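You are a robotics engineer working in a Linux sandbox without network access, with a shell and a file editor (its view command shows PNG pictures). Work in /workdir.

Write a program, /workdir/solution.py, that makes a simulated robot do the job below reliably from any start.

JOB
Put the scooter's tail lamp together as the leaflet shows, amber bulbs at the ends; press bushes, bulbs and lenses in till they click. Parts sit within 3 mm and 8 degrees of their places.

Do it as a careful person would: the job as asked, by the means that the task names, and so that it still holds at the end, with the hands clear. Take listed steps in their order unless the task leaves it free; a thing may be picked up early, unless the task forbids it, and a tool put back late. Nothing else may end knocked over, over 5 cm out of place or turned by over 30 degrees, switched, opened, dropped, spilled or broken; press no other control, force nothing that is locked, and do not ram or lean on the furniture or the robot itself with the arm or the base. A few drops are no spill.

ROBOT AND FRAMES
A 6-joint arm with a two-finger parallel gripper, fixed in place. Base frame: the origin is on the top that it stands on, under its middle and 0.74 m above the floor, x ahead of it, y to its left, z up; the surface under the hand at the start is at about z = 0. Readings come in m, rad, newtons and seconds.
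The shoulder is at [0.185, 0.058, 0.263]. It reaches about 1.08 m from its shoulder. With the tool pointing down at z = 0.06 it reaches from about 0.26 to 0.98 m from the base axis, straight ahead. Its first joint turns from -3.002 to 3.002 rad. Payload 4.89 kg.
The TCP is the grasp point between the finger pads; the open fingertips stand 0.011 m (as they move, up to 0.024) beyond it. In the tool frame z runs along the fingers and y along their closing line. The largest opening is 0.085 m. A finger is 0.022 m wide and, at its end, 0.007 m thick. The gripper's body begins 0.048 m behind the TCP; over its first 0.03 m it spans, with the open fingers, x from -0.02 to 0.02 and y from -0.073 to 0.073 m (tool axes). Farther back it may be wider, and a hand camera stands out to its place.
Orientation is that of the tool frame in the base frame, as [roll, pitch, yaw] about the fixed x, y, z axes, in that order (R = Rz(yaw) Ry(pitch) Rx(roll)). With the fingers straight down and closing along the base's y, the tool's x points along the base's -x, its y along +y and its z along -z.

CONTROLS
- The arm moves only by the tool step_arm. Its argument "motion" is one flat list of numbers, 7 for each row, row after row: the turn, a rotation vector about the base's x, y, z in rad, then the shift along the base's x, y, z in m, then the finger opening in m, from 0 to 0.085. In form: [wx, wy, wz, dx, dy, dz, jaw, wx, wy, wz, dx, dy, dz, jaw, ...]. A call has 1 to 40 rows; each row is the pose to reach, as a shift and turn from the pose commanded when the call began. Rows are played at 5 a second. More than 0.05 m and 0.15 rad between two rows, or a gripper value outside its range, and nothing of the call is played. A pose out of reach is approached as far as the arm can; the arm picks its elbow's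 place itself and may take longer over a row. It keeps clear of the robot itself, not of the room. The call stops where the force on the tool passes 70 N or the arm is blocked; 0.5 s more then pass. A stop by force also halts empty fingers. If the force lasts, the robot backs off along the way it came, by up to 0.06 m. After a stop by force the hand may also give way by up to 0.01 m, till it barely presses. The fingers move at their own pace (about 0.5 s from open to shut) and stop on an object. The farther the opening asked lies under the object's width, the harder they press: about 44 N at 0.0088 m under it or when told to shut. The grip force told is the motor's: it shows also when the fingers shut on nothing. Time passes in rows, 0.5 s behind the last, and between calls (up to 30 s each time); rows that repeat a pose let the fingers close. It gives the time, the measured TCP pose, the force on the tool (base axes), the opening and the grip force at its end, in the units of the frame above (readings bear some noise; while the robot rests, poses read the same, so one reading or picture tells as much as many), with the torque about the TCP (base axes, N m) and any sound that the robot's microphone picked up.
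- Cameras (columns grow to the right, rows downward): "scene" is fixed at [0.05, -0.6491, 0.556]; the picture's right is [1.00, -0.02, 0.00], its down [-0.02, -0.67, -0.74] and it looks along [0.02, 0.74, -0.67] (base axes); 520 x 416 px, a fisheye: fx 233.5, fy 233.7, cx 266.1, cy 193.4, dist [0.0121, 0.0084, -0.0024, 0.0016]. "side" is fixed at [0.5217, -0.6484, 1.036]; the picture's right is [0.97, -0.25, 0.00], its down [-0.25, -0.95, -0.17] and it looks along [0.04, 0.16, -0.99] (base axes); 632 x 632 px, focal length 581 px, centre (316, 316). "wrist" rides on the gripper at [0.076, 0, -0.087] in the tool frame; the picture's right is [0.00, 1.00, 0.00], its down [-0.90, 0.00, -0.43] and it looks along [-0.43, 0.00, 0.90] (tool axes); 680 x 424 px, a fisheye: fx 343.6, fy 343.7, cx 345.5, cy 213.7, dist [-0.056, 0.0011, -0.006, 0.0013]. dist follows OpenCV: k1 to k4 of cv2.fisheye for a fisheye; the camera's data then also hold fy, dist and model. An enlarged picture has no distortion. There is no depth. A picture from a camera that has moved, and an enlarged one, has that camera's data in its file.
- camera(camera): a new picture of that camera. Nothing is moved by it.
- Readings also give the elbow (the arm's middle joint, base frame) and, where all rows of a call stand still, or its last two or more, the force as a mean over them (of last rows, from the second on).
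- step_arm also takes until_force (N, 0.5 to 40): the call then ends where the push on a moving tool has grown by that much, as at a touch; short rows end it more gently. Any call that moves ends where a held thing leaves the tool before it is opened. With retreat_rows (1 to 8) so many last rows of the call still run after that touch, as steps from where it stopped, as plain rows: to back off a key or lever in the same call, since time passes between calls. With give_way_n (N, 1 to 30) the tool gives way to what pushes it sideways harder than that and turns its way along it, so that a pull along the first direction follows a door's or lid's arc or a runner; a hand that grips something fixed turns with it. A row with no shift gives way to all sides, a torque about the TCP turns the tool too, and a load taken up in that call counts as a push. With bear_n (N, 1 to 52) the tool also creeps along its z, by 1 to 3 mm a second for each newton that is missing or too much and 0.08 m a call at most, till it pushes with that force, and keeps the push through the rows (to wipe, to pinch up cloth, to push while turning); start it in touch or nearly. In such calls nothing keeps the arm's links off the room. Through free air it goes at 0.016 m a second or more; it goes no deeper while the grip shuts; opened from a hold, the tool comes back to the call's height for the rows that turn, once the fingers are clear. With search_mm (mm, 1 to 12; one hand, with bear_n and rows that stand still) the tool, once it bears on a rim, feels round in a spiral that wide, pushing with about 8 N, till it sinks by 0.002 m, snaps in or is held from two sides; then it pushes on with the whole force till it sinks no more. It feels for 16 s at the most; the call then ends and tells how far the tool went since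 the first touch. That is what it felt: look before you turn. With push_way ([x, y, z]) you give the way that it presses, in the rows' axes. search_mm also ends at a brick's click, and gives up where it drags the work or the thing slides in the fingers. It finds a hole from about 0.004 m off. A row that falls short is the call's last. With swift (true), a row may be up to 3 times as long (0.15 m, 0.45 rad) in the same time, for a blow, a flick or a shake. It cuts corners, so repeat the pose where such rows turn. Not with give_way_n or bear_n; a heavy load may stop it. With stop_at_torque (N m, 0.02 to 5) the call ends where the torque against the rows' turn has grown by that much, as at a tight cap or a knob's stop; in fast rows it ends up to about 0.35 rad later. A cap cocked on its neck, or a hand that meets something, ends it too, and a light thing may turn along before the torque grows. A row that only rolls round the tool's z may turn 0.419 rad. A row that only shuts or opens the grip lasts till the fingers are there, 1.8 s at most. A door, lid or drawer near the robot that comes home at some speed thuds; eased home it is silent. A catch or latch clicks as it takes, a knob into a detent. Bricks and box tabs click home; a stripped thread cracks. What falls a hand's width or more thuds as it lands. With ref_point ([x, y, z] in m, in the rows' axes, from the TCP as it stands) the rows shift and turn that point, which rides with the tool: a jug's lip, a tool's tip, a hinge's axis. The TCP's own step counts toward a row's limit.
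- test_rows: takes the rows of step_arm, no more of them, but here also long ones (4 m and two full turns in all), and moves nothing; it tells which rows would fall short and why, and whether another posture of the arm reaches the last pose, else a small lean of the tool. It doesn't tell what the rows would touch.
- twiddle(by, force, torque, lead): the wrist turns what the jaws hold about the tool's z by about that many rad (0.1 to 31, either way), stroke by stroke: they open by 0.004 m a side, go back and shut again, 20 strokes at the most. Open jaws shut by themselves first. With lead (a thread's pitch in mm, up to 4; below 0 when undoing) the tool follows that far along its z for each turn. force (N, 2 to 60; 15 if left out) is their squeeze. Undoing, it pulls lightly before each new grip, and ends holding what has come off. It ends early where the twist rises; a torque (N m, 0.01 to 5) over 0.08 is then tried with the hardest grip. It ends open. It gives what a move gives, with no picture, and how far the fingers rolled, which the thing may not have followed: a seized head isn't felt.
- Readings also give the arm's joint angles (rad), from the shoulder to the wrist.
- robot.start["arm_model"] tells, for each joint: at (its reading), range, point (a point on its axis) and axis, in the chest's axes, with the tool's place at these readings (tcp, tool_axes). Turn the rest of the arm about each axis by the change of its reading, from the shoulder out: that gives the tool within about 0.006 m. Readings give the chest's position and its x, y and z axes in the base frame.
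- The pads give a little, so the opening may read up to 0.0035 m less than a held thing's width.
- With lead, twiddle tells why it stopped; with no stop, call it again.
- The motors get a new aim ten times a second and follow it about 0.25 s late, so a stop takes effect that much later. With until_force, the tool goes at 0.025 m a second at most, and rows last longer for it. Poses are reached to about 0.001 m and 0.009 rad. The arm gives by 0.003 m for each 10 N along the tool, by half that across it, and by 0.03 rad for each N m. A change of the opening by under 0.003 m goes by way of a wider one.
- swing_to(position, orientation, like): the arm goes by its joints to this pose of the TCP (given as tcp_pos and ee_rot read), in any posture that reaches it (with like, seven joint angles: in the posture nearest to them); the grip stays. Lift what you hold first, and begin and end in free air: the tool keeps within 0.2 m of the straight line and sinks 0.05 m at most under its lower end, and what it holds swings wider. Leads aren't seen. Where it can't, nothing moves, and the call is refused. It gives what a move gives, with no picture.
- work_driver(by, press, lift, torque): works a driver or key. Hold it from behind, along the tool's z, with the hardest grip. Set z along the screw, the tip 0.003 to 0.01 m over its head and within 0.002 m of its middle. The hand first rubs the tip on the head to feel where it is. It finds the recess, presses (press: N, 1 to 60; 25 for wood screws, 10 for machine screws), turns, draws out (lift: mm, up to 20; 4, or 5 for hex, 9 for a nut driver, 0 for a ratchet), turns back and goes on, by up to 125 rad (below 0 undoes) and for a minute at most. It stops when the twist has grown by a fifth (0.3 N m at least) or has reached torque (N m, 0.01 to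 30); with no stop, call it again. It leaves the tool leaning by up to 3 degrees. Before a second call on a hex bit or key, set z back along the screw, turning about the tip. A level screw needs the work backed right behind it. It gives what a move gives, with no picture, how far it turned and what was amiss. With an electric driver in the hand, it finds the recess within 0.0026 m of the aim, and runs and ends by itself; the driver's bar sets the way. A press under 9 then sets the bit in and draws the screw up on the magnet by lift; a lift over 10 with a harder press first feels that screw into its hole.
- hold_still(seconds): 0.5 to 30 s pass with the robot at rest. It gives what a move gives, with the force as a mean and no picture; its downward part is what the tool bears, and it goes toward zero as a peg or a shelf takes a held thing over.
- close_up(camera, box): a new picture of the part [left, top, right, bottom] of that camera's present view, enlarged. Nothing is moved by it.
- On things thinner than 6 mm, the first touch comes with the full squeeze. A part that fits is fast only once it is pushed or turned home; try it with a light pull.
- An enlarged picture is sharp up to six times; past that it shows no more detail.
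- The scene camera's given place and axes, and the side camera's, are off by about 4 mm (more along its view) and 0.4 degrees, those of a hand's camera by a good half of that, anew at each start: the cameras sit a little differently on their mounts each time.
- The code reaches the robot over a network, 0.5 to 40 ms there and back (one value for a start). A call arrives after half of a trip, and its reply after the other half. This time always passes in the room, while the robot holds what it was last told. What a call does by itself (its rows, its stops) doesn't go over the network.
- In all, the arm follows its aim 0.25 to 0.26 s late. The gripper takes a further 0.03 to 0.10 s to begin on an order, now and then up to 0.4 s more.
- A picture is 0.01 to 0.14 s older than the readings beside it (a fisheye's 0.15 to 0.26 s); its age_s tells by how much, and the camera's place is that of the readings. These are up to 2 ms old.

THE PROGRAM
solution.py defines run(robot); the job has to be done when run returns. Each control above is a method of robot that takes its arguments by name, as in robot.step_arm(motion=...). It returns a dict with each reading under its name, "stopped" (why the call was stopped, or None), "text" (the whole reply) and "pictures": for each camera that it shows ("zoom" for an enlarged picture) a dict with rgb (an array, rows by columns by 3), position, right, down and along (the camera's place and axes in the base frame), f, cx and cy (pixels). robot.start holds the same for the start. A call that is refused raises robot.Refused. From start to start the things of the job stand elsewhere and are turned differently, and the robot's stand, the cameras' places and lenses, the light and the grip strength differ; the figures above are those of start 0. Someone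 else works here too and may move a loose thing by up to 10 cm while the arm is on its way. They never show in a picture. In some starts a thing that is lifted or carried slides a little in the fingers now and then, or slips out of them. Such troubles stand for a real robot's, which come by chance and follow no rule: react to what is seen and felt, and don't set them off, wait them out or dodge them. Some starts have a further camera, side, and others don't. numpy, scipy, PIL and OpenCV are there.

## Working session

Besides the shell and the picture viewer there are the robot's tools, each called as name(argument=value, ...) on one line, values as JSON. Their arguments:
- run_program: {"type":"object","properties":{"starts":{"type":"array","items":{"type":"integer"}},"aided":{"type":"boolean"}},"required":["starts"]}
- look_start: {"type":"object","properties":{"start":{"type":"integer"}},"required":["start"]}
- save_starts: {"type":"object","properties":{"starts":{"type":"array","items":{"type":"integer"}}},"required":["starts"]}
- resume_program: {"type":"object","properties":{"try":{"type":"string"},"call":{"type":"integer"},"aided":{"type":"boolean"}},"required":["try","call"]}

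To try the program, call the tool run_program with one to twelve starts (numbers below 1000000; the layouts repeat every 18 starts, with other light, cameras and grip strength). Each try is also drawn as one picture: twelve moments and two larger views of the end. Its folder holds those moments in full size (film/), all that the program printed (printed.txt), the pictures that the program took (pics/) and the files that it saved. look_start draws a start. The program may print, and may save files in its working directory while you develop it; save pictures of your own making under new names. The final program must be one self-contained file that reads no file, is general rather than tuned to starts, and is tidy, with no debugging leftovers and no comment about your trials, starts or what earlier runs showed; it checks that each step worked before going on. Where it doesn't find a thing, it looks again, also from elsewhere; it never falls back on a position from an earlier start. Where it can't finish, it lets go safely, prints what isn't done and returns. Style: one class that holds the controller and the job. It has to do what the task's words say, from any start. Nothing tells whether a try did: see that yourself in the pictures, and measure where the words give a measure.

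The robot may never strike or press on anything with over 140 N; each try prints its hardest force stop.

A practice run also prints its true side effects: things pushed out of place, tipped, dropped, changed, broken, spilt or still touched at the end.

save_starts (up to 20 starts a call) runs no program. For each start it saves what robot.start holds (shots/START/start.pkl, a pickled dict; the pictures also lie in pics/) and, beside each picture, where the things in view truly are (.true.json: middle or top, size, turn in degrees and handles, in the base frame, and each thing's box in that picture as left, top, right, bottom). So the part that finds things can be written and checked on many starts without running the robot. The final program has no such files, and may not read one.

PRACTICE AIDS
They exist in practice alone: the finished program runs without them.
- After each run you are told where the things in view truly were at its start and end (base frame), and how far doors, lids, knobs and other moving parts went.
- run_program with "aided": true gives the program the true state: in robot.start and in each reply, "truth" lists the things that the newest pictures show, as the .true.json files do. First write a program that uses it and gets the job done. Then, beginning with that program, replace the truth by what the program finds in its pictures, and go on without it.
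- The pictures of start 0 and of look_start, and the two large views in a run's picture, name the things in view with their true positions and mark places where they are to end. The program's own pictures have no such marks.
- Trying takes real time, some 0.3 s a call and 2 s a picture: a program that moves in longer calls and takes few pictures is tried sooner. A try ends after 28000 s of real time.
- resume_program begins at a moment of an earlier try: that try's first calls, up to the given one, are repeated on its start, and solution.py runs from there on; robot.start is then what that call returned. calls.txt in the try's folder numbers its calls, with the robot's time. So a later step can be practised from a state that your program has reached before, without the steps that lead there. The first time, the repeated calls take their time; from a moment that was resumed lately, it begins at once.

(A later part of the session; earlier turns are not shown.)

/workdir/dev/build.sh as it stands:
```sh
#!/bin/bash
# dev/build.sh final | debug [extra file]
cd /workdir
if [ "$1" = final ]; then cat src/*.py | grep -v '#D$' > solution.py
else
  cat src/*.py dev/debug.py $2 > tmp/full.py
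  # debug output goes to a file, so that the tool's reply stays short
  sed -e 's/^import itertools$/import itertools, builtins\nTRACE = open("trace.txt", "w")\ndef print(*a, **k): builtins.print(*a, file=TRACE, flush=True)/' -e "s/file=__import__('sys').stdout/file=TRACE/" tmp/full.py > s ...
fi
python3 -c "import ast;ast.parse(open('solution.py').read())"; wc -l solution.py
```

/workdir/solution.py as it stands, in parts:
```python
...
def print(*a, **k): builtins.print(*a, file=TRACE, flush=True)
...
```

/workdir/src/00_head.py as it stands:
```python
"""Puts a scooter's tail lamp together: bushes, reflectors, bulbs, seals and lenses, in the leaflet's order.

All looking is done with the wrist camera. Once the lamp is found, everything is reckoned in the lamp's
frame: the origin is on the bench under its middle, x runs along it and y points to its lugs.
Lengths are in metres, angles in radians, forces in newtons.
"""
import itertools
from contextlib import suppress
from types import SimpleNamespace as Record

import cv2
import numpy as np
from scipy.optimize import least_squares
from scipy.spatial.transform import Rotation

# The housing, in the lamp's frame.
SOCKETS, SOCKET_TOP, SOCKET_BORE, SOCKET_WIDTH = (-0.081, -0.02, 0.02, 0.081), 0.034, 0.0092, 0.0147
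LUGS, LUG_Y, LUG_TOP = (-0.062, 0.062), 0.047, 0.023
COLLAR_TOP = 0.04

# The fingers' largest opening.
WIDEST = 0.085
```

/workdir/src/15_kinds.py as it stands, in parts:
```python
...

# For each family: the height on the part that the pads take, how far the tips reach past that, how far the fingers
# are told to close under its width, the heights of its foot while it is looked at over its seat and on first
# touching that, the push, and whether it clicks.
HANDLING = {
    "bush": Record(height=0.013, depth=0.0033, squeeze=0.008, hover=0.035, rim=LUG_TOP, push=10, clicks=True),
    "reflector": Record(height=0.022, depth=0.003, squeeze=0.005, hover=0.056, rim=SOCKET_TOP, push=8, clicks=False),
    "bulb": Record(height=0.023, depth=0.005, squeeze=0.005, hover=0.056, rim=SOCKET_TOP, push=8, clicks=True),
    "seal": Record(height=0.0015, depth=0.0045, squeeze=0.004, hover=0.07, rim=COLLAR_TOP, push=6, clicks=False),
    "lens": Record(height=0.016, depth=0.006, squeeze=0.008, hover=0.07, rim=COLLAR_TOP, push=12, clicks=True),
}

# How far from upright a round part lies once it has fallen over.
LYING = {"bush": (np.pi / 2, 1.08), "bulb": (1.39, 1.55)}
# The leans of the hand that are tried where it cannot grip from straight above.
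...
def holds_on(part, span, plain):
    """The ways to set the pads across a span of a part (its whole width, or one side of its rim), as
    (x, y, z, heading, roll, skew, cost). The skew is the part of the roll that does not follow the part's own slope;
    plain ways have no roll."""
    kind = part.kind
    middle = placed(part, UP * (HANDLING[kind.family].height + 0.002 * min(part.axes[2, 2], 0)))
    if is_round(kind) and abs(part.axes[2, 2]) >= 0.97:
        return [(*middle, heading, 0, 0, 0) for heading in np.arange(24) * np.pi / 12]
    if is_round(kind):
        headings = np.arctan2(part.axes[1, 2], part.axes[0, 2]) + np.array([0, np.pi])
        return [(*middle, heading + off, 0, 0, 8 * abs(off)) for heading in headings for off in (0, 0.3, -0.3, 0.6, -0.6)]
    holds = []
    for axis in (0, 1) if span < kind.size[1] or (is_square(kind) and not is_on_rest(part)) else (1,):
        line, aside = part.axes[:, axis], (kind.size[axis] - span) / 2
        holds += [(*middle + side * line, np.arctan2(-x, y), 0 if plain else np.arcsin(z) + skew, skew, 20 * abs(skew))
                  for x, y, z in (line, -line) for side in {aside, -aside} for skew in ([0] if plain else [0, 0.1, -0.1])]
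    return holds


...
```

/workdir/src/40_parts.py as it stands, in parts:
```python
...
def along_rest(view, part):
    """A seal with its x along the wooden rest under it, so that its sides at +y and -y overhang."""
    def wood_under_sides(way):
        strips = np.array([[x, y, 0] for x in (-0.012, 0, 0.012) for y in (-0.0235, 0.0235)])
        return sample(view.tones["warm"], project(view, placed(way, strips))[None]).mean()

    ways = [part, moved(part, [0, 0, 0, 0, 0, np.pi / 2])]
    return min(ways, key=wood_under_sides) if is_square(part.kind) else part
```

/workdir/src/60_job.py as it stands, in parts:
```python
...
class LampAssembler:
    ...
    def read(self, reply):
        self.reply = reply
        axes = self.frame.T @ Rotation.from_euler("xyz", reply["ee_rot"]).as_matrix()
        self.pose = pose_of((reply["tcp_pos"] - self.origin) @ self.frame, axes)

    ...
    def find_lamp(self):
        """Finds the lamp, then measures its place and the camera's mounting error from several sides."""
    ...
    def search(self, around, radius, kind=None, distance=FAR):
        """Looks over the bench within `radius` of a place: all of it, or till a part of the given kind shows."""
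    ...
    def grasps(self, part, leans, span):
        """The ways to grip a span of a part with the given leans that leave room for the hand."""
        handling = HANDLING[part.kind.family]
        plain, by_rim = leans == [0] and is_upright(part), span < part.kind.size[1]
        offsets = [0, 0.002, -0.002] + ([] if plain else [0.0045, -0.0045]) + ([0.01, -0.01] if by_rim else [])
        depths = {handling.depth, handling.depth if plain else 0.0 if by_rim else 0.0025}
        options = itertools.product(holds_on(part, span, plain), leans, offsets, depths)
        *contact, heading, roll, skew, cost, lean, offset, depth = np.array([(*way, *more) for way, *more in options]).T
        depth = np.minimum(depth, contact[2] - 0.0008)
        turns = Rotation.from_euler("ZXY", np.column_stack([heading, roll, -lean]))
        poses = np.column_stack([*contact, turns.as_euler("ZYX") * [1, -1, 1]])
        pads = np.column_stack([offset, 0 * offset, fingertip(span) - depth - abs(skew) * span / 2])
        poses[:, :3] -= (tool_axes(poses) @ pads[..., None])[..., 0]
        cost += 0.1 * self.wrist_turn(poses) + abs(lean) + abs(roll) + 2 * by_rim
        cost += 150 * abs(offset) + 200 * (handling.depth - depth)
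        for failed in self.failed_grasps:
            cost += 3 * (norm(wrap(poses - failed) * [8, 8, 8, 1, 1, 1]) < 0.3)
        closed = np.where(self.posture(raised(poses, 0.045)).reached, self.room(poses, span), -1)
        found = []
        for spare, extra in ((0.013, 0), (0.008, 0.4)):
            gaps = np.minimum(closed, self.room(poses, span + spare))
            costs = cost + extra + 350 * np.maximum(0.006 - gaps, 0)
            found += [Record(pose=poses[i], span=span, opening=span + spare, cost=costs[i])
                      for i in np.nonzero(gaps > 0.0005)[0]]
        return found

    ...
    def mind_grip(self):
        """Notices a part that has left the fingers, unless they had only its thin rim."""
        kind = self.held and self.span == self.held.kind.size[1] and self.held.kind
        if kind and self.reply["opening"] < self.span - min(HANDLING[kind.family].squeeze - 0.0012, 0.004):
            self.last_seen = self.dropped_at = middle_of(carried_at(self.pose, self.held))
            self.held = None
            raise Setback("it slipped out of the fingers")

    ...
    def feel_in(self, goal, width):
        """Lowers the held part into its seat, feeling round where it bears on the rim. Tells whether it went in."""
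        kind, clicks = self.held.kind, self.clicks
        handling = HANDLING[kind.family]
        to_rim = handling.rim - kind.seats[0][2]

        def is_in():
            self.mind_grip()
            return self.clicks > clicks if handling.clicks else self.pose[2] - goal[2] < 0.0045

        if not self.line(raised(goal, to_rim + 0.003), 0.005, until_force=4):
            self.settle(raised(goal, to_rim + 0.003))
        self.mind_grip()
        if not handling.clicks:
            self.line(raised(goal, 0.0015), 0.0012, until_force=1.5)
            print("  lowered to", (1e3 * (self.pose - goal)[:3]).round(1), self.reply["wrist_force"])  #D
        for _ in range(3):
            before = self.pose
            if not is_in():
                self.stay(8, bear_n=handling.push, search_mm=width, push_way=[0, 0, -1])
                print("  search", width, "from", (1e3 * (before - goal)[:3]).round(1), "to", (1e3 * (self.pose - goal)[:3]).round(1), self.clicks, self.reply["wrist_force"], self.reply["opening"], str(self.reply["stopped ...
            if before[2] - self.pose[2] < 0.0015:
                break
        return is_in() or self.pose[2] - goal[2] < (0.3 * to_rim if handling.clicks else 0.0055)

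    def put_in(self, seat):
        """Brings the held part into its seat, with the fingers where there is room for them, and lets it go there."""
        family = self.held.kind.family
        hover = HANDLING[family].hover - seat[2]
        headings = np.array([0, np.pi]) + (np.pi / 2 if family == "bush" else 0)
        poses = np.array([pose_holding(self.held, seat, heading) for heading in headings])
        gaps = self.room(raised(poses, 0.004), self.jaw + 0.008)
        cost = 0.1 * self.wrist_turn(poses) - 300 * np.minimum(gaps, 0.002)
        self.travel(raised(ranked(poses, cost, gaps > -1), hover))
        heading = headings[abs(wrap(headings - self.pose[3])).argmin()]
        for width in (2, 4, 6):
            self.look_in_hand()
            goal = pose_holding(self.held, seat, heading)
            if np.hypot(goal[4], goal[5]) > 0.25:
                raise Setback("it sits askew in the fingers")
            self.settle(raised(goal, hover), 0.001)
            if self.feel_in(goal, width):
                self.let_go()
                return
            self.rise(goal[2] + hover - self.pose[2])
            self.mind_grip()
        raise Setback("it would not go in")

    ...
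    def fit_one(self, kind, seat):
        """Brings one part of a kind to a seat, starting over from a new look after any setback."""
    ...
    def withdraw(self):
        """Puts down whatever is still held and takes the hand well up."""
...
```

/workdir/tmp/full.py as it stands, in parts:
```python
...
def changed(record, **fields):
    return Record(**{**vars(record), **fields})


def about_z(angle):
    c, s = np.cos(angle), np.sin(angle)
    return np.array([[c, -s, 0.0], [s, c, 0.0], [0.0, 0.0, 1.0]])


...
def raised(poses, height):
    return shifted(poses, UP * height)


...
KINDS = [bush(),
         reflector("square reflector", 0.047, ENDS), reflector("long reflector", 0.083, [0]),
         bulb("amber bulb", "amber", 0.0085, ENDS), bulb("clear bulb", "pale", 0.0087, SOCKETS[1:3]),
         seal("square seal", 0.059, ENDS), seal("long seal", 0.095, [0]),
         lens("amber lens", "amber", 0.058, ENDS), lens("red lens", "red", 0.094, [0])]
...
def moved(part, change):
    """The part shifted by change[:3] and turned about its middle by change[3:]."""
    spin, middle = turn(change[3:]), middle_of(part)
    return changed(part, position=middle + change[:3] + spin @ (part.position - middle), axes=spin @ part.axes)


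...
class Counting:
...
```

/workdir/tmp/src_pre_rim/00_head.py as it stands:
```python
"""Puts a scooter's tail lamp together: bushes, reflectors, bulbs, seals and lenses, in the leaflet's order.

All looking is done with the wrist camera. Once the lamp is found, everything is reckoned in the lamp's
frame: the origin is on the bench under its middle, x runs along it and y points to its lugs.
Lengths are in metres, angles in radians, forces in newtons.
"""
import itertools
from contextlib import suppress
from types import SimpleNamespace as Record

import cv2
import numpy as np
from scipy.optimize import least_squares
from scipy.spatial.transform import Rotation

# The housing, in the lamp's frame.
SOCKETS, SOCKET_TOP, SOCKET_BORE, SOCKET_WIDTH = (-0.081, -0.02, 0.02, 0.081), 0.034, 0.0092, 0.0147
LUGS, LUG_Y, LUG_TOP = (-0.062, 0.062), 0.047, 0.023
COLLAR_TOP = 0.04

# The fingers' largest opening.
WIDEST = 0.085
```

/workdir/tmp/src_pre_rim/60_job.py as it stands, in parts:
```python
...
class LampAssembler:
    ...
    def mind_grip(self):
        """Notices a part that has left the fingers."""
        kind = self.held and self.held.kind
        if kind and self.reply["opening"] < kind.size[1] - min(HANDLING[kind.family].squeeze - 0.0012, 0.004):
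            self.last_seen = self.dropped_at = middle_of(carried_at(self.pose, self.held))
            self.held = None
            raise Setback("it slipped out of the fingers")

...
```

```bash
cd /workdir && python3 - <<'E'
def sub(path, old, new, n=1):
    s=open(path).read(); assert s.count(old)==n, (old, s.count(old)); open(path,'w').write(s.replace(old,new))
K='src/15_kinds.py'; J='src/60_job.py'
s=open(K).read()
a=s.index('# For each family:'); b=s.index('# How far from upright')
s=s[:a]+'''# For each family: the height on the part that the pads take, how far the tips reach past that, how far the fingers
# are told to close under its width, the heights of its foot while it is looked at over its seat, on first touching
# that and when it is let go, the push, and whether it clicks.
Handling = namedtuple("Handling", "height depth squeeze hover rim release push clicks")
HANDLING = {
    "bush": Handling(0.013, 0.0033, 0.008, 0.035, LUG_TOP, 0.015, 10, True),
    "reflector": Handling(0.022, 0.01, 0.005, 0.056, SOCKET_TOP, 0.0255, 8, False),
    "bulb": Handling(0.023, 0.005, 0.005, 0.056, SOCKET_TOP, 0.0235, 8, True),
    "seal": Handling(0.0015, 0.0045, 0.004, 0.07, COLLAR_TOP, 0.034, 6, False),
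    "lens": Handling(0.016, 0.006, 0.008, 0.07, COLLAR_TOP, 0.037, 12, True),
}

'''+s[b:]
open(K,'w').write(s)
sub('src/00_head.py','from contextlib','from collections import namedtuple\nfrom contextlib')
sub(K,'''        return [(*middle, heading + off, 0, 0, 8 * abs(off)) for heading in headings for off in (0, 0.3, -0.3, 0.6, -0.6)]
''','''        return [(*middle, way + off, 0, 0, 8 * abs(off)) for way in headings for off in (0, 0.3, -0.3, 0.6, -0.6)]
''')
sub(K,'''    holds = []
''','''    holds, skews = [], [0] if plain else [0, 0.1, -0.1]
''')
sub(K,'for skew in ([0] if plain else [0, 0.1, -0.1])]\n    return holds','for skew in skews]\n    return holds')
sub(J,'''        to_rim = handling.rim - kind.seats[0][2]
''','''        to_rim = handling.rim - handling.release
''')
sub(J,'''        kind, clicks = self.held.kind, self.clicks
        handling = HANDLING[kind.family]
''','''        handling, clicks = HANDLING[self.held.kind.family], self.clicks
''')
sub(J,'''        hover = HANDLING[family].hover - seat[2]
''','''        seat, hover = np.r_[seat[:2], HANDLING[family].release], HANDLING[family].hover - HANDLING[family].release
''')
sub(J,'''        depths = {handling.depth, handling.depth if plain else 0.0 if by_rim else 0.0025}
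''','''        depths = (0.0045, 0.0) if by_rim else (handling.depth,) if plain else (handling.depth, 0.0025)
''')
sub(J,'''        kind = self.held and self.span == self.held.kind.size[1] and self.held.kind
        if kind and self.reply["opening"] < self.span - min(HANDLING[kind.family].squeeze - 0.0012, 0.004):
''','''        kind = self.held and self.span == self.held.kind.size[1] and self.held.kind
        if kind and self.reply["opening"] < self.span - min(HANDLING[kind.family].squeeze - 0.0012, 0.004):
''')
E
grep -B6 -A6 "left the tool" runs/040_start12/trace.txt runs/040_start5/trace.txt runs/040_start1/trace.txt | cut -d: -f2- | cut -d- -f2- | cut -c1-170; grep -h -m1 -A1 "left the tool" runs/041_start91/calls.txt | cut -c1-400
```

```text
 it slipped out of the fingers; trying again
   examined [124, 125] [ 4.3 66.3  7.5] z [0.01 0.19 0.98] [0.9 0.9]  err [-0.4 -0.2  0.2] tilt 12
  grasp RIM [-0.042  0.081  0.03   1.572 -0.2    0.007] 0.016 6.35
   pregrasp [126] [ 4.7 66.3  7.5] z [0.01 0.19 0.98] [0.86] moved [0.3 0.1 0. ] err [-0.1 -0.1  0.2] tilt 12
  grip [ 0.1 -0.5 -1.7] 0.0028 20.1 held [  9.8 -46.   22.5]
   inhand 127 | 0.29 [ 0.4 -0.   0. ] [-0. -0.  0.] | 0.57 [-2.6  0.   9.6] [-0.1  0.2  0.2] err [0.4 0.3 4.8] tilt 13
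     [708 s]  stopped in row 4: the held thing left the tool; the commande 0.0002
 a move ended early; trying again
   inhand 128 | 0.16 [1.3 0.  0. ] [ 0. -0.  0.] | 0.33 [ 2.3  0.1 -0.8] [ 0.  -2.6 -0.1] err [ 3.2 -5.2 53.3] tilt 10
  set down at [-0.149 -0.213  0.025  6.283 -0.005  0.002]
  touched [-0.9 -0.  -1.1] [-0.6, -0.7, 0.6]
   examined NONE [129, 130] [([0.0, 71.0, 7.0], 10)]
   examined NONE [129, 131] [([0.0, 71.0, 7.0], 10)]
-
  DROPPED square seal at [-162.   49.   65.] 0.0553
 it slipped out of the fingers; trying again
   examined [92, 93] [-159.8   50.6    6.6] z [ 0.05 -0.15  0.99] [0.99 0.98]  err [-0.5 -0.7  0.4] tilt 9
  grasp RIM [-0.183  0.046  0.035  1.753 -0.     0.158] 0.016 3.23
   pregrasp [94] [-159.7   49.     6.6] z [0.15 0.05 0.99] [0.63] moved [ 0.1 -1.6  0. ] err [-0.3 -2.4  0.4] tilt 9
  grip [ 0.5 -0.7 -2.1] 0.0002 14.8 held [ -0.9 -27.3  22.4]
     [542 s]  stopped in row 3: the held thing left the tool; the commande 0.0002
   inhand 95 | 0.08 [-0.1  0.  -0. ] [ 0.  0. -0.] | 0.45 [ 2.1 -0.   5.1] [ 0.  -3.5 -0. ] err [ 0.6 -0.6 12.1] tilt 9
  set down at [-0.2    0.008  0.025 -0.004  0.014 -0.003]
  touched [-0.6  0.3 -1. ] [0.6, 0.2, 0.0]
   examined NONE [96, 97] [([-161.0, 51.0, 6.0], 9), ([-82.0, 0.0, 36.0], 0)]
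   examined NONE [96, 98] [([-161.0, 51.0, 6.0], 9), ([-82.0, 0.0, 36.0], 0)]
   examined NONE [96, 99] [([-161.0, 51.0, 6.0], 9), ([-82.0, 0.0, 36.0], 0)]
-
   pregrasp [108] [-150.5   94.3    8.5] z [0.14 0.11 0.99] [0.55] moved [0.6 0.9 0. ] err [0.6 0.8 0.3] tilt 10
  grip [0.9 0.8 5.2] 0.0556 0.8 held [-0.6  0.  20. ]
 it slipped out of the fingers; trying again
   examined [109, 110] [-152.    92.8    8.5] z [ 0.1  -0.14  0.99] [0.99 0.99]  err [-0.2  0.   0.2] tilt 10
  grasp  [-0.152  0.093  0.023  2.824 -0.     0.   ] 0.072 3.72
   pregrasp [111] [-151.5   93.9    8.5] z [0.14 0.1  0.99] [0.58] moved [0.4 1.1 0. ] err [0.2 1.1 0.2] tilt 10
     [603 s]  stopped in row 3: the held thing left the tool; the commande 0.0553
  grip [ 0.5 -0.   5.7] 0.0553 0.2 held [-0.6  0.  20.5]
 it slipped out of the fingers; trying again
   examined [112, 113] [-154.4   85.4    8.3] z [ 0.08 -0.14  0.99] [0.99 0.99]  err [0.9 0.3 0.1] tilt 9
  grasp RIM [-0.179  0.091  0.036  1.267 -0.     0.121] 0.016 3.74
   pregrasp [114] [-154.3   85.7    8.3] z [ 0.08 -0.14  0.99] [0.96] moved [0.2 0.4 0. ] err [1.  0.7 0.1] tilt 9
  grip [-0.4  0.8 -1.6] 0.0028 35.6 held [ -1.3 -28.5  22.6]
```

```bash
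cd /workdir && grep -h -A3 "grasp RIM" runs/040_start*/trace.txt | grep -A1 "  grip" | grep -v "^--" | cut -c1-150 | paste - - | awk '{$1=$1};1' | cut -c1-175
```

```text
grip [ 0.7 -0.2 0.5] 0.0018 36.8 held [ 0. -40. 31.8] inhand 51 | 0.91 [0.4 0. 0. ] [-0. -0. 0.] | 0.92 [ 0.3 0. -0.1] [-0. -0.4 0.1] err [-0.5 0.4 0.1] tilt 0
grip [-0.7 -0. -3.5] 0.0026 38.6 held [-0.7 28.2 20.7] inhand 64 | 0.83 [-0.4 -0. -0. ] [-0. 0. -0.] | 0.83 [-0.4 -0.1 -0.1] [-0. -0.1 0. ] err [-0.6 -0.1 -0.2] tilt 3
grip [ 1.1 0.4 -4.8] 0.0029 38.8 held [ 2. 47.1 20.1] inhand 86 | 0.52 [-0.3 -0. -0. ] [-0. 0. 0.] | 0.86 [ 0.1 -0. -1.7] [-0.1 -0.8 0.2] err [-0.3 -0.8 -0.3] tilt 24
grip [-1.2 -0.6 -2.6] 0.0027 35.4 held [ 0.1 29.3 22. ] inhand 93 | 0.79 [-1.4 -0.1 0. ] [ 0. 0. -0.] | 0.93 [-1.1 -0.1 1. ] [ 0. 3.2 -0.1] err [ 1.3 1. -0.4] tilt 2
grip [-0.4 0.8 -1.6] 0.0028 35.6 held [ -1.3 -28.5 22.6] inhand 115 | 0.80 [-0. 0. -0.] [0. 0. 0.] | 0.83 [ 0.2 0.2 -0.3] [-0. 0.2 0.1] err [ 0.2 0.6 -0. ] tilt 9
grip [ 1. -0.1 -4.3] 0.003 35.3 held [ -0.3 -46.9 20.3] inhand 128 | 0.67 [-1.2 -0. -0. ] [ 0. 0. -0.] | 0.90 [-0.4 0. -0.9] [ 0.2 1.9 -0.3] err [-0.9 -0.7 -1.5] tilt 13
grip [-0.6 0.2 -3.8] 0.003 24.9 held [-1.3 27.6 20.6] inhand 82 | 0.57 [-0.6 0.1 -0. ] [-0. 0. 0.] | 0.79 [-0. 0.3 -1.1] [-0. 0.2 0.1] err [-0.4 -1.1 -0.4] tilt 6
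grip [-1.4 -1. -3.7] 0.0032 24.2 held [ -1. -47.1 20.9] inhand 95 | 0.69 [ 0.8 -0. -0. ] [ 0. -0. -0.] | 0.92 [ 0.3 0. -0.6] [ 0.1 -3.2 -0.3] err [ 0.8 1.1 -1.3] tilt 4
grip [ 0.9 -0.5 -4.1] 0.0029 19.9 held [ -1. -28.2 20.3] inhand 101 | 0.47 [ 0.4 0. -0. ] [ 0. 0. -0.] | 0.74 [ 0.9 0.1 -1.9] [ 0.1 -1.5 -0.2] err [-0.4 0.4 -0.8] tilt 3
grip [ 0.1 -0.5 -1.7] 0.0028 20.1 held [ 9.8 -46. 22.5] inhand 127 | 0.29 [ 0.4 -0. 0. ] [-0. -0. 0.] | 0.57 [-2.6 0. 9.6] [-0.1 0.2 0.2] err [0.4 0.3 4.8] tilt 13
grip [-0.3 0.8 -4.5] 0.0032 21.0 held [-10.9 -45.7 20. ] inhand 154 | 0.70 [ 0.6 -0. 0. ] [-0. -0. 0.] | 0.97 [ 1.5 -0.1 -1.8] [0. 0. 0.] err [ 0.4 -1. -1.3] tilt 10
grip [-0.3 -0.4 0. ] 0.0016 30.9 held [ -0.5 -22.5 31.3] inhand 39 | 0.78 [ 0.2 -0.1 -0. ] [ 0. 0. -0.] | 0.87 [ 0.5 0.1 -0.9] [ 0.1 -0.6 -0.1] err [-0.7 0.3 0.6] tilt 0
grip [ 0. -0.2 -1.5] 0.0 27.2 held [ 0.5 46. 22.9] inhand 92 | 0.02 [0. 0. 0.] [ 0. -0. 0.] | 0.22 [ 7.6 -0. 7.1] [-0. -0.7 0. ] err [ 0.9 -16.6 10.3] tilt 0
grip [-0.5 0.8 -1.3] 0.0016 18.7 held [-2.8 21.9 30.1] inhand 54 | 0.85 [-0.5 0.1 -0. ] [-0. 0. 0.] | 0.89 [ 0.1 -0.1 -0.6] [-0.1 0.9 0.1] err [-0.8 -0.7 0.1] tilt 27
grip [-0.4 -0.9 -4.5] 0.0032 20.2 held [ -0.3 -27.6 19.8] inhand 82 | 0.32 [-1.5 -0.1 -0. ] [ 0. 0. -0.] | 0.46 [-3.4 -0.2 3.8] [ 0.1 8.9 -0.2] err [-0.2 0.7 -0.7] tilt 11
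grip [ 0.5 -0.7 -2.1] 0.0002 14.8 held [ -0.9 -27.3 22.4] [542 s] stopped in row 3: the held thing left the tool; the commande 0.0002
grip [-0.2 -0.1 -4.5] 0.0033 19.6 held [ -0.2 -27.5 19.9] inhand 104 | 0.43 [ 1.4 -0.1 -0. ] [ 0. -0. -0.] | 0.57 [ 1.8 -0.2 -0.7] [ 0.1 -2.1 -0.1] err [-1. -0.2 0.2] tilt 10
grip [-0.3 -0.6 -3.4] 0.0027 26.1 held [ -4. -26.7 21.2] inhand 110 | 0.57 [-0.6 -0. -0. ] [ 0. 0. -0.] | 0.89 [-2.7 -0.1 4.6] [ 0. 0.1 -0. ] err [ 2. 0.2 -1.3] tilt 17
grip [-0. 1.4 -3.4] 0.0032 26.0 held [ 2.3 45.8 21.7] inhand 123 | 0.73 [ 0.8 0.1 -0. ] [-0. -0. -0.] | 0.95 [ 1. 0.1 -1.2] [ 0. -1.4 -0.1] err [-0.1 -0.2 -1.2] tilt 23
grip [-0. 0.5 -3.4] 0.0028 38.1 held [ 1.4 27.9 21. ] inhand 69 | 0.60 [-1.3 0.1 -0. ] [-0. 0. 0.] | 0.83 [ 0.6 0.1 -1.8] [-0.1 4. 0.2] err [-0.2 0. -0.3] tilt 4
grip [ 0.5 0.3 -3.6] 0.003 38.3 held [ 0.3 -45. 20.8] inhand 91 | 0.62 [-0.8 -0.1 -0. ] [ 0. 0. -0.] | 0.91 [ 0.7 -0.1 -3.2] [ 0.1 0.2 -0.2] err [-1. 0.9 -0.7] tilt 10
```

```bash
cd /workdir && python3 - <<'E'
def sub(path, old, new, n=1):
    s=open(path).read(); assert s.count(old)==n, (old, s.count(old)); open(path,'w').write(s.replace(old,new))
J='src/60_job.py'
sub(J,'''        """Notices a part that has left the fingers, unless they had only its thin rim."""
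        kind = self.held and self.span == self.held.kind.size[1] and self.held.kind
        if kind and self.reply["opening"] < self.span - min(HANDLING[kind.family].squeeze - 0.0012, 0.004):
''','''        """Notices a part that has left the fingers."""
        if not self.held:
            return
        give = min(HANDLING[self.held.kind.family].squeeze - 0.0012, 0.004, self.span / 2)
        if self.reply["opening"] < self.span - give or "left the tool" in (self.reply["stopped"] or ""):
''')
sub('src/40_parts.py','ways = [part, moved(part, [0, 0, 0, 0, 0, np.pi / 2])]','ways = [part, changed(part, axes=part.axes @ about_z(np.pi / 2))]')
E
cat > dev/slide.py <<'E'

import random
class Sliding(Debugged):
    def pick(self, part, grasp):
        dice = random.Random(hash((round(float(self.origin[0]), 3), len(self.seated), self.count)))
        s = dice.choice([0, .003, .005, .007, .008]); grasp.pose = raised(grasp.pose, s)
        super().pick(part, grasp)
        self.held.position[2] -= s; print('  SLID', s)
def make(robot): return Sliding(Counting(robot))
def go(job):
    job.find_lamp(); job.search(np.zeros(3), 0.42)
    for kind, seat in [(kind, seat) for kind in KINDS for seat in kind.seats if kind.family == 'reflector']:
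        print("==", kind.name, seat[0], job.reply["clock"]); job.fit_one(kind, seat)
    job.withdraw()
E
dev/build.sh debug dev/slide.py
```

```text
1794 solution.py
```

run_program(starts=[1,2,5,8,13,14], aided=true)

```text
start 1: the program ran to its end; ended at 246 s after 212 calls; force stops 0; side effects: none; picture: runs/042_start1/film.png
truly, at the start (base frame, m): square reflector middle [0.287, -0.229, 0.012], turned -104.0 degrees; square grey seal middle [0.526, -0.081, 0.011], turned -73.0 degrees; long reflector middle [0.456, -0.192, 0.012], turned 137.0 degrees; long grey seal middle [0.708, -0.246, 0.011], turned -50.0 degrees; square reflector middle [0.431, -0.273, 0.012], turned 120.0 degrees; square grey seal middle [0.608, -0.171, 0.011], turned -45.0 degrees; amber lens middle [0.635, -0.632, 0.014], turned -48.0 degrees; amber flasher bulb middle [0.537, -0.458, 0.017], turned 155.0 degrees; red lens middle [0.806, -0.517, 0.014], turned -49.0 degrees; clear stop bulb middle [0.691, -0.534, 0.017], turned 61.0 degrees; clear stop bulb middle [0.449, -0.389, 0.017], turned 162.0 degrees; amber lens middle [0.757, -0.599, 0.014], turned -16.0 degrees; amber flasher bulb middle [0.658, -0.573, 0.017], turned -76.0 degrees; blue mounting bush middle [0.864, -0.486, 0.009], turned -35.0 degrees; blue mounting bush middle [0.596, -0.526, 0.009], turned 79.0 degrees; bulb holder block middle [0.579, -0.44, 0.009], turned -45.0 degrees
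truly, at the end (base frame, m): square reflector middle [0.592, -0.311, 0.032], turned -45.0 degrees; square grey seal middle [0.526, -0.081, 0.011], turned -73.0 degrees; long reflector middle [0.649, -0.369, 0.032], turned 135.0 degrees; long grey seal middle [0.708, -0.246, 0.011], turned -50.0 degrees; square reflector middle [0.706, -0.426, 0.032], turned 135.0 degrees; square grey seal middle [0.608, -0.171, 0.011], turned -45.0 degrees; amber lens middle [0.635, -0.632, 0.014], turned -48.0 degrees; amber flasher bulb middle [0.537, -0.458, 0.017], turned 155.0 degrees; red lens middle [0.806, -0.517, 0.014], turned -49.0 degrees; clear stop bulb middle [0.691, -0.534, 0.017], turned 61.0 degrees; clear stop bulb middle [0.449, -0.389, 0.017], turned 162.0 degrees; amber lens middle [0.757, -0.599, 0.014], turned -16.0 degrees; amber flasher bulb middle [0.658, -0.573, 0.017], turned -76.0 degrees; blue mounting bush middle [0.864, -0.486, 0.009], turned -35.0 degrees; blue mounting bush middle [0.596, -0.526, 0.009], turned 79.0 degrees; bulb holder block middle [0.579, -0.44, 0.009], turned -45.0 degrees

start 2: the program ran to its end; ended at 261 s after 215 calls; force stops 0; side effects: none; picture: runs/042_start2/film.png
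truly, at the start (base frame, m): square reflector middle [0.47, -0.273, 0.012], turned 45.0 degrees; square grey seal middle [0.544, -0.074, 0.011], turned -63.0 degrees; long reflector middle [0.389, -0.46, 0.012], turned -133.0 degrees; long grey seal middle [0.751, -0.229, 0.011], turned -46.0 degrees; square reflector middle [0.369, -0.25, 0.012], turned 135.0 degrees; square grey seal middle [0.626, -0.149, 0.011], turned -16.0 degrees; amber lens middle [0.511, -0.476, 0.014], turned 59.0 degrees; amber flasher bulb middle [0.661, -0.418, 0.023], turned -48.0 degrees; red lens middle [0.897, -0.502, 0.014], turned -45.0 degrees; clear stop bulb middle [0.735, -0.555, 0.017], turned 151.0 degrees; clear stop bulb middle [0.558, -0.371, 0.017], turned 75.0 degrees; amber lens middle [0.737, -0.638, 0.014], turned 128.0 degrees; amber flasher bulb middle [0.694, -0.455, 0.023], turned -48.0 degrees; blue mounting bush middle [0.806, -0.519, 0.009], turned -119.0 degrees; blue mounting bush middle [0.987, -0.443, 0.009], turned -66.0 degrees; black pickup middle [0.472, 0.02, 0.014], turned -37.0 degrees
truly, at the end (base frame, m): square reflector middle [0.627, -0.277, 0.032], turned -45.0 degrees; square grey seal middle [0.544, -0.074, 0.011], turned -63.0 degrees; long reflector middle [0.685, -0.333, 0.032], turned -45.0 degrees; long grey seal middle [0.751, -0.229, 0.011], turned -46.0 degrees; square reflector middle [0.742, -0.391, 0.032], turned 135.0 degrees; square grey seal middle [0.626, -0.149, 0.011], turned -16.0 degrees; amber lens middle [0.511, -0.476, 0.014], turned 59.0 degrees; amber flasher bulb middle [0.661, -0.418, 0.023], turned -48.0 degrees; red lens middle [0.897, -0.502, 0.014], turned -45.0 degrees; clear stop bulb middle [0.735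, -0.555, 0.017], turned 151.0 degrees; clear stop bulb middle [0.558, -0.371, 0.017], turned 75.0 degrees; amber lens middle [0.737, -0.638, 0.014], turned 128.0 degrees; amber flasher bulb middle [0.694, -0.455, 0.023], turned -48.0 degrees; blue mounting bush middle [0.806, -0.519, 0.009], turned -119.0 degrees; blue mounting bush middle [0.987, -0.443, 0.009], turned -66.0 degrees; bulb holder block middle [0.677, -0.436, 0.009], turned -48.0 degrees

start 5: the program ran to its end; ended at 291 s after 261 calls; force stops 0; side effects: none; picture: runs/042_start5/film.png
truly, at the start (base frame, m): square reflector middle [0.509, -0.384, 0.012], turned 32.0 degrees; square grey seal middle [0.623, -0.106, 0.011], turned -28.0 degrees; long reflector middle [0.576, -0.256, 0.012], turned 35.0 degrees; long grey seal middle [0.825, -0.246, 0.011], turned -45.0 degrees; square reflector middle [0.418, -0.421, 0.012], turned -112.0 degrees; square grey seal middle [0.697, -0.15, 0.011], turned -47.0 degrees; amber lens middle [0.589, -0.485, 0.014], turned -131.0 degrees; amber flasher bulb middle [0.67, -0.384, 0.023], turned -59.0 degrees; red lens middle [0.878, -0.479, 0.014], turned -129.0 degrees; clear stop bulb middle [0.654, -0.536, 0.017], turned -71.0 degrees; clear stop bulb middle [0.596, -0.321, 0.017], turned -11.0 degrees; amber lens middle [0.846, -0.667, 0.014], turned 108.0 degrees; amber flasher bulb middle [0.696, -0.426, 0.023], turned -59.0 degrees; blue mounting bush middle [0.855, -0.427, 0.009], turned 44.0 degrees; blue mounting bush middle [0.929, -0.331, 0.009], turned 18.0 degrees; red pole washer middle [0.426, -0.11, 0.019], turned -45.0 degrees
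truly, at the end (base frame, m): square reflector middle [0.813, -0.391, 0.032], turned 45.0 degrees; square grey seal middle [0.623, -0.106, 0.011], turned -28.0 degrees; long reflector middle [0.755, -0.334, 0.032], turned 135.0 degrees; long grey seal middle [0.825, -0.246, 0.011], turned -45.0 degrees; square reflector middle [0.698, -0.276, 0.032], turned -45.0 degrees; square grey seal middle [0.697, -0.15, 0.011], turned -47.0 degrees; amber lens middle [0.589, -0.485, 0.014], turned -131.0 degrees; amber flasher bulb middle [0.67, -0.384, 0.023], turned -59.0 degrees; red lens middle [0.878, -0.479, 0.014], turned -129.0 degrees; clear stop bulb middle [0.654, -0.536, 0.017], turned -71.0 degrees; clear stop bulb middle [0.596, -0.321, 0.017], turned -11.0 degrees; amber lens middle [0.846, -0.667, 0.014], turned 108.0 degrees; amber flasher bulb middle [0.696, -0.426, 0.023], turned -59.0 degrees; blue mounting bush middle [0.855, -0.427, 0.009], turned 44.0 degrees; blue mounting bush middle [0.929, -0.331, 0.009], turned 18.0 degrees; bulb holder block middle [0.683, -0.405, 0.009], turned -59.0 degrees

start 8: the program ran to its end; ended at 273 s after 247 calls; force stops 0; side effects: none; picture: runs/042_start8/film.png
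truly, at the start (base frame, m): square reflector middle [0.514, -0.154, 0.012], turned 26.0 degrees; square grey seal middle [0.562, 0.015, 0.011], turned -63.0 degrees; long reflector middle [0.42, -0.334, 0.012], turned -14.0 degrees; long grey seal middle [0.76, -0.159, 0.011], turned -48.0 degrees; square reflector middle [0.437, -0.085, 0.012], turned 149.0 degrees; square grey seal middle [0.636, -0.055, 0.011], turned -59.0 degrees; amber lens middle [0.615, -0.495, 0.014], turned -13.0 degrees; amber flasher bulb middle [0.494, -0.371, 0.017], turned -52.0 degrees; red lens middle [0.854, -0.402, 0.014], turned -141.0 degrees; clear stop bulb middle [0.767, -0.433, 0.017], turned -102.0 degrees; clear stop bulb middle [0.588, -0.279, 0.023], turned -48.0 degrees; amber lens middle [0.774, -0.561, 0.014], turned -32.0 degrees; amber flasher bulb middle [0.537, -0.388, 0.017], turned -179.0 degrees; blue mounting bush middle [0.962, -0.365, 0.009], turned -21.0 degrees; blue mounting bush middle [0.812, -0.223, 0.009], turned -12.0 degrees; red pole washer middle [0.355, -0.039, 0.019], turned -45.0 degrees
truly, at the end (base frame, m): square reflector middle [0.627, -0.206, 0.032], turned -135.0 degrees; square grey seal middle [0.562, 0.015, 0.011], turned -63.0 degrees; long reflector middle [0.685, -0.263, 0.032], turned -45.0 degrees; long grey seal middle [0.76, -0.159, 0.011], turned -48.0 degrees; square reflector middle [0.742, -0.32, 0.032], turned 135.0 degrees; square grey seal middle [0.636, -0.055, 0.011], turned -59.0 degrees; amber lens middle [0.615, -0.495, 0.014], turned -13.0 degrees; amber flasher bulb middle [0.494, -0.371, 0.017], turned -52.0 degrees; red lens middle [0.854, -0.402, 0.014], turned -141.0 degrees; clear stop bulb middle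 [0.767, -0.433, 0.017], turned -102.0 degrees; clear stop bulb middle [0.588, -0.279, 0.023], turned -48.0 degrees; amber lens middle [0.774, -0.561, 0.014], turned -32.0 degrees; amber flasher bulb middle [0.537, -0.388, 0.017], turned -179.0 degrees; blue mounting bush middle [0.962, -0.365, 0.009], turned -21.0 degrees; blue mounting bush middle [0.812, -0.223, 0.009], turned -12.0 degrees; bulb holder block middle [0.638, -0.335, 0.009], turned -48.0 degrees

start 13: the program ran to its end; ended at 238 s after 209 calls; force stops 0; side effects: none; picture: runs/042_start13/film.png
truly, at the start (base frame, m): square reflector middle [0.377, -0.076, 0.012], turned -150.0 degrees; square grey seal middle [0.53, 0.002, 0.011], turned -46.0 degrees; long reflector middle [0.427, -0.181, 0.012], turned 8.0 degrees; long grey seal middle [0.681, -0.156, 0.011], turned -43.0 degrees; square reflector middle [0.288, -0.121, 0.012], turned -148.0 degrees; square grey seal middle [0.58, -0.074, 0.011], turned -57.0 degrees; amber lens middle [0.604, -0.49, 0.014], turned 101.0 degrees; amber flasher bulb middle [0.526, -0.316, 0.023], turned -45.0 degrees; red lens middle [0.779, -0.451, 0.014], turned -31.0 degrees; clear stop bulb middle [0.612, -0.331, 0.017], turned -150.0 degrees; clear stop bulb middle [0.434, -0.303, 0.017], turned -99.0 degrees; amber lens middle [0.516, -0.428, 0.014], turned 74.0 degrees; amber flasher bulb middle [0.541, -0.267, 0.017], turned -36.0 degrees; blue mounting bush middle [0.631, -0.641, 0.009], turned -98.0 degrees; blue mounting bush middle [0.717, -0.5, 0.009], turned 26.0 degrees; seal rest middle [0.58, -0.074, 0.005], turned -57.0 degrees
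truly, at the end (base frame, m): square reflector middle [0.557, -0.206, 0.032], turned 135.0 degrees; square grey seal middle [0.53, 0.002, 0.011], turned -46.0 degrees; long reflector middle [0.614, -0.263, 0.032], turned -45.0 degrees; long grey seal middle [0.681, -0.156, 0.011], turned -43.0 degrees; square reflector middle [0.672, -0.32, 0.032], turned -135.0 degrees; square grey seal middle [0.58, -0.074, 0.011], turned -57.0 degrees; amber lens middle [0.604, -0.49, 0.014], turned 101.0 degrees; amber flasher bulb middle [0.526, -0.316, 0.023], turned -45.0 degrees; red lens middle [0.779, -0.451, 0.014], turned -31.0 degrees; clear stop bulb middle [0.612, -0.331, 0.017], turned -150.0 degrees; clear stop bulb middle [0.434, -0.303, 0.017], turned -99.0 degrees; amber lens middle [0.516, -0.428, 0.014], turned 74.0 degrees; amber flasher bulb middle [0.541, -0.267, 0.017], turned -36.0 degrees; blue mounting bush middle [0.631, -0.641, 0.009], turned -98.0 degrees; blue mounting bush middle [0.717, -0.5, 0.009], turned 26.0 degrees; bulb holder block middle [0.543, -0.334, 0.009], turned -45.0 degrees

start 14: the program ran to its end; ended at 274 s after 233 calls; force stops 0; side effects: none; picture: runs/042_start14/film.png
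truly, at the start (base frame, m): square reflector middle [0.468, -0.417, 0.012], turned -35.0 degrees; square grey seal middle [0.477, -0.1, 0.011], turned -51.0 degrees; long reflector middle [0.414, -0.271, 0.012], turned 58.0 degrees; long grey seal middle [0.687, -0.222, 0.011], turned -45.0 degrees; square reflector middle [0.382, -0.169, 0.012], turned -147.0 degrees; square grey seal middle [0.558, -0.149, 0.011], turned -53.0 degrees; amber lens middle [0.746, -0.566, 0.014], turned -73.0 degrees; amber flasher bulb middle [0.545, -0.489, 0.017], turned -99.0 degrees; red lens middle [0.835, -0.504, 0.014], turned 174.0 degrees; clear stop bulb middle [0.686, -0.604, 0.017], turned -71.0 degrees; clear stop bulb middle [0.49, -0.351, 0.023], turned -45.0 degrees; amber lens middle [0.623, -0.656, 0.014], turned -45.0 degrees; amber flasher bulb middle [0.635, -0.428, 0.017], turned 125.0 degrees; blue mounting bush middle [0.561, -0.358, 0.009], turned 174.0 degrees; blue mounting bush middle [0.74, -0.302, 0.009], turned 84.0 degrees; bulb holder block middle [0.543, -0.404, 0.009], turned -45.0 degrees
truly, at the end (base frame, m): square reflector middle [0.556, -0.276, 0.032], turned -135.0 degrees; square grey seal middle [0.477, -0.1, 0.011], turned -51.0 degrees; long reflector middle [0.614, -0.334, 0.032], turned 135.0 degrees; long grey seal middle [0.687, -0.222, 0.011], turned -45.0 degrees; square reflector middle [0.671, -0.39, 0.032], turned -135.0 degrees; square grey seal middle [0.558, -0.149, 0.011], turned -53.0 degrees; amber lens middle [0.746, -0.566, 0.014], turned -73.0 degrees; amber flasher bulb middle [0.545, -0.489, 0.017], turned -99.0 degrees; red lens middle [0.835, -0.504, 0.014], turned 174.0 degrees; clear stop bulb middle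 [0.686, -0.604, 0.017], turned -71.0 degrees; clear stop bulb middle [0.49, -0.351, 0.023], turned -45.0 degrees; amber lens middle [0.623, -0.656, 0.014], turned -45.0 degrees; amber flasher bulb middle [0.635, -0.428, 0.017], turned 125.0 degrees; blue mounting bush middle [0.561, -0.358, 0.009], turned 174.0 degrees; blue mounting bush middle [0.74, -0.302, 0.009], turned 84.0 degrees; bulb holder block middle [0.543, -0.404, 0.009], turned -45.0 degrees
```

```bash
cd /workdir && for d in runs/042_start*; do echo "## $d"; grep -E "SLID|inhand|lowered|search|again|nudged|grasp  " $d/trace.txt | sed -E 's/inhand [0-9]+ \| ([0-9.]+) \[[^|]*\| ([0-9.]+) (\[[^]]*\]) (\[[^]]*\]) err/in \1 \2 \3 err/; s/(lowered to \[[^]]*\]).*/\1/; s/search 2 from \[[^]]*\] (to \[[^]]*\]).*/\1/; s/grasp .*\] [0-9.]+ /cost /; s/tilt.*//' | tr -s ' ' | tr '\n' ';' | sed 's/; cost/\n cost/g'; echo; done
```

```text
## runs/042_start1
 cost 0.72; SLID 0.003; in 0.46 0.79 [-0.4 -0. 3.5] err [1.1 0.5 3.6] 
 cost 0.03; SLID 0.003; in 0.65 0.90 [0. 0.1 2.3] err [ 0.3 -0.5 2.7] ; lowered to [0.6 0.8 9.1]; to [-0.6 -0.1 -0.2]
 cost 0.0; SLID 0.005; in 0.23 0.97 [ 0.3 -0. 4.3] err [0.5 0.2 5.2] ; lowered to [-0.2 -0. 8.2]; to [-1.3 -0.3 -2. ]
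 cost 0.03; SLID 0; in 0.87 0.89 [ 0.2 0.1 -0.3] err [ 0.6 -0.6 -0.2] ; lowered to [-0.1 -0. 4.7]; to [-0.5 -0.5 1.8];
## runs/042_start13
 cost 0.06; SLID 0.005; in 0.21 0.91 [1. 0.1 4.7] err [ 0.6 -0.1 4.4] ; lowered to [-0.3 0. 1.6]
 cost 0.59; SLID 0; in 0.84 0.87 [ 0.2 0.2 -0.5] err [-0.7 0.1 -0.8] 
 cost 0.0; SLID 0.005; in 0.27 0.91 [1.5 0.2 3.5] err [ 0.6 -0.2 4.6] ; lowered to [ 0.5 0.3 10.4]; to [-2. -0.7 -1.4]
 cost 0.12; SLID 0.005; in 0.09 0.97 [0.9 0.4 4.7] err [0.7 0. 4.8] ; lowered to [ 0.8 -0.1 8.9]; to [-0.5 0.5 -1.7];
## runs/042_start14
 cost 0.03; SLID 0.008;square reflector: it slipped out of the fingers; trying again
 cost 1.33; SLID 0.005; in 0.38 0.88 [-0.6 -0. 6.9] err [-0.1 -1.7 4.2] 
 cost 0.02; SLID 0.003; in 0.26 0.84 [ 0.5 -0.3 3.3] err [ 0.8 -0.4 1.8] ; lowered to [ 0.4 -0.6 8.2]; to [-0.6 0.1 -0.5]
 cost 0.02; SLID 0; in 0.87 0.94 [-0.5 -0.2 0.2] err [ 0.2 -0.5 -1.3] ; lowered to [0.3 0.1 2.2]
 cost 0.11; SLID 0.005; in 0.20 0.95 [ 1.2 -0.7 4.8] err [0.8 0.4 4.6] ; lowered to [-0.1 0.5 1.3];
## runs/042_start2
 cost 0.11; SLID 0.005; in 0.21 0.90 [ 0.2 -0.1 4.8] err [-0.3 -0. 5.4] ; lowered to [-0.6 -0.9 8.7]; to [-0.2 -0.7 -2.5]
 cost 0.05; SLID 0.007; in 0.24 0.97 [-0.1 -0.2 6.6] err [-0.2 0.5 7.5] ; lowered to [0.2 0.7 1.1]
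 cost 1.01; SLID 0.003; in 0.40 0.73 [ 0.4 -0.1 1.6] err [-0.4 1.6 2.6] 
 cost 0.13; SLID 0.008; in 0.05 0.99 [ 0.3 -0. 7.6] err [-0.1 0.1 8.2] ; lowered to [ 0.3 -0. 4.9]; to [-0.9 0.6 -5.2];
## runs/042_start5
 cost 0.46;square reflector: it is no longer where it was; trying again
 cost 1.02; SLID 0; in 0.96 0.98 [-0.6 -0.1 -0.3] err [-0.1 -0.6 -0.2] 
 cost 0.05; SLID 0;square reflector: it slipped out of the fingers; trying again
 cost 0.0; SLID 0.008; in 0.15 0.95 [-0.1 -0.1 8.1] err [-0.3 0.1 8.6] ; lowered to [-0. 0.3 0.9]
 cost 0.1; SLID 0.005;long reflector: it slipped out of the fingers; trying again
 cost 0.01; SLID 0.007; in 0.04 0.94 [ 1.5 -0.5 6.4] err [ 0.8 -0.1 7.6] ; lowered to [0.2 0.9 9.4]; to [-0.5 0.3 -3.7];
## runs/042_start8
 cost 0.02; SLID 0.007;square reflector: it slipped out of the fingers; trying again
 cost 0.95; SLID 0.005; in 0.08 0.95 [0. 0. 4.2] err [-1.7 0.1 4. ] 
 cost 0.0; SLID 0.003; in 0.45 0.89 [ 0.4 -0.1 2.4] err [0.2 0.1 3. ] ; lowered to [ 0.7 -0.5 9.2]; to [-0.2 -0.2 -0.3]
 cost 0.02; SLID 0; in 0.87 0.96 [ 0. 0. -0.5] err [0.1 0.3 0.5] ; lowered to [0.4 0.4 2.4]
 cost 0.8; SLID 0; in 0.89 0.90 [-0.1 -0.1 -0.1] err [ 0.3 -0.3 0.7] 
 cost 0.03; SLID 0.003; in 0.47 0.95 [0.7 0. 2.4] err [ 0.9 -0.1 3.2] ; lowered to [-0. 0.3 9. ]; to [-0.7 -0.6 0.5];
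```

```bash
cd /workdir && grep -B6 -A3 "slipped" runs/042_start5/trace.txt runs/042_start8/trace.txt runs/042_start14/trace.txt -h | cut -c1-150; for r in 038 041 042; do echo $r $(for f in runs/${r}_start*/trace.txt; do awk '/^== /{p=($3=="reflector")} p&&/set down/{n++} END{print n+0}' $f; done); done; grep -h "grasp  " runs/042_start*/trace.txt | awk '$NF>0.4'
```

```text
   examined [43, 44] [-318.7 -179.1   12. ] z [ 0. -0.  1.] [0.99 0.94]  err [-0.2 -0.3 -0. ] tilt 0
  grasp  [-0.319 -0.179  0.034 -1.051 -0.     0.   ] 0.06 0.05
   pregrasp [45] [-318.3 -179.    12. ] z [ 0. -0.  1.] [0.93] moved [0.4 0.1 0. ] err [ 0.1 -0.1 -0. ] tilt 0
  grip [ 0.7 -0.3 -0.2] 0.0469 14.0 held [ 0.7  0.  21.5]
  SLID 0
     [184 s]  stopped in row 13: the held thing left the tool; the command 0.0405
square reflector: it slipped out of the fingers; trying again
   seat [46, 47] [-81.2   0.3  31.8] z [0. 0. 1.] [1. 1.] moved [-0.2  0.3 -0.2] err [-0.3 -0.5 -0.3] tilt 0
== square reflector 0.081 190.2
   (call 165)
--
   examined [54, 55] [-181.7  -72.    12.1] z [0. 0. 1.] [0.99 0.98]  err [-0.4 -0.7  0.1] tilt 0
  grasp  [-0.182 -0.072  0.034 -1.749 -0.     0.   ] 0.06 0.1
   pregrasp [56] [-181.6  -72.1   12.1] z [0. 0. 1.] [0.97] moved [ 0.1 -0.1  0. ] err [-0.3 -0.8  0.1] tilt 0
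  grip [-1.   0.1  0.3] 0.0468 14.1 held [ 0.3  0.  26.9]
  SLID 0.005
     [243 s]  stopped in row 8: the held thing left the tool; the commande 0.0419
long reflector: it slipped out of the fingers; trying again
   examined [57, 58] [-170.1  -72.8   12.2] z [0. 0. 1.] [0.97 0.98]  err [-0.8 -0.9  0.1] tilt 0
  grasp  [-0.17  -0.073  0.034 -1.731 -0.     0.   ] 0.06 0.01
   pregrasp [59] [-169.6  -73.4   12.2] z [0. 0. 1.] [0.95] moved [ 0.5 -0.5 -0. ] err [-0.3 -1.4  0.1] tilt 0
--
   examined [27, 28] [-197.9  -44.1   12.1] z [ 0. -0.  1.] [1.   0.99]  err [-0.3 -0.1  0.2] tilt 0
  grasp  [-0.198 -0.044  0.034 -1.905 -0.     0.   ] 0.06 0.02
   pregrasp [29] [-198.1  -44.1   12.1] z [ 0. -0.  1.] [0.99] moved [-0.2 -0.  -0. ] err [-0.5 -0.1  0.2] tilt 0
  grip [ 0.1 -0.8  0.3] 0.0467 16.3 held [ 0.8  0.  29. ]
  SLID 0.007
     [108 s]  stopped in row 17: the held thing left the tool; the command 0.0453
square reflector: it slipped out of the fingers; trying again
   examined [30, 31] [-132.7   26.5   21.1] z [-0.81  0.01  0.59] [0.98 0.99]  err [0.6 0.4 0.2] tilt 54
  grasp  [-0.146  0.027  0.037 -0.007  0.5   -0.004] 0.06 0.95
   pregrasp [32] [-132.6   26.6   21.1] z [-0.81  0.01  0.59] [0.96] moved [0.1 0.1 0. ] err [0.7 0.5 0.2] tilt 54
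--
   examined [27, 28] [ -44.9 -162.    12.1] z [-0. -0.  1.] [0.99 0.99]  err [ 0.5 -0.6 -0.6] tilt 0
  grasp  [-0.045 -0.162  0.034 -2.976 -0.     0.   ] 0.06 0.03
   pregrasp [29] [ -45.5 -162.1   12.1] z [-0. -0.  1.] [0.99] moved [-0.6 -0.2  0. ] err [-0.1 -0.7 -0.6] tilt 0
  grip [-0.4 -0.1 -0.2] 0.0468 14.9 held [ 0.3  0.  29.5]
  SLID 0.008
     [120 s]  stopped in row 5: the held thing left the tool; the commande 0.0457
square reflector: it slipped out of the fingers; trying again
   examined NONE [30, 31] [([-86.0, -53.0, 22.0], 67), ([-281.0, -45.0, 13.0], 0)]
   examined NONE [30, 32] [([-86.0, -53.0, 22.0], 67), ([-281.0, -45.0, 13.0], 0)]
   examined [30, 33] [-87.7 -53.1  21.3] z [ 0.01 -0.92  0.4 ] [0.87 0.97]  err [-1.4 -0.2 -0.4] tilt 67
038 1 0 1 0 0 1 0 1 0
041 0 0 1 0 1 1 1 0 2
042 1 1 1 1 1 2
  grasp  [-0.352 -0.158  0.033 -2.611  0.2    0.002] 0.06 0.72
  grasp  [-0.33  -0.129  0.034 -0.232 -0.2    0.004] 0.06 0.59
  grasp  [-0.088 -0.066  0.036 -1.56  -0.35   0.005] 0.06 1.33
  grasp  [-0.119 -0.293  0.032 -1.533  0.5   -0.001] 0.06 1.01
  grasp  [-0.138 -0.208  0.033  1.341 -0.2   -0.   ] 0.06 0.46
  grasp  [-0.179 -0.295  0.032 -1.168  0.5   -0.001] 0.06 1.02
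  grasp  [-0.146  0.027  0.037 -0.007  0.5   -0.004] 0.06 0.95
  grasp  [-0.132 -0.236  0.033  0.549 -0.35   0.003] 0.06 0.8
```

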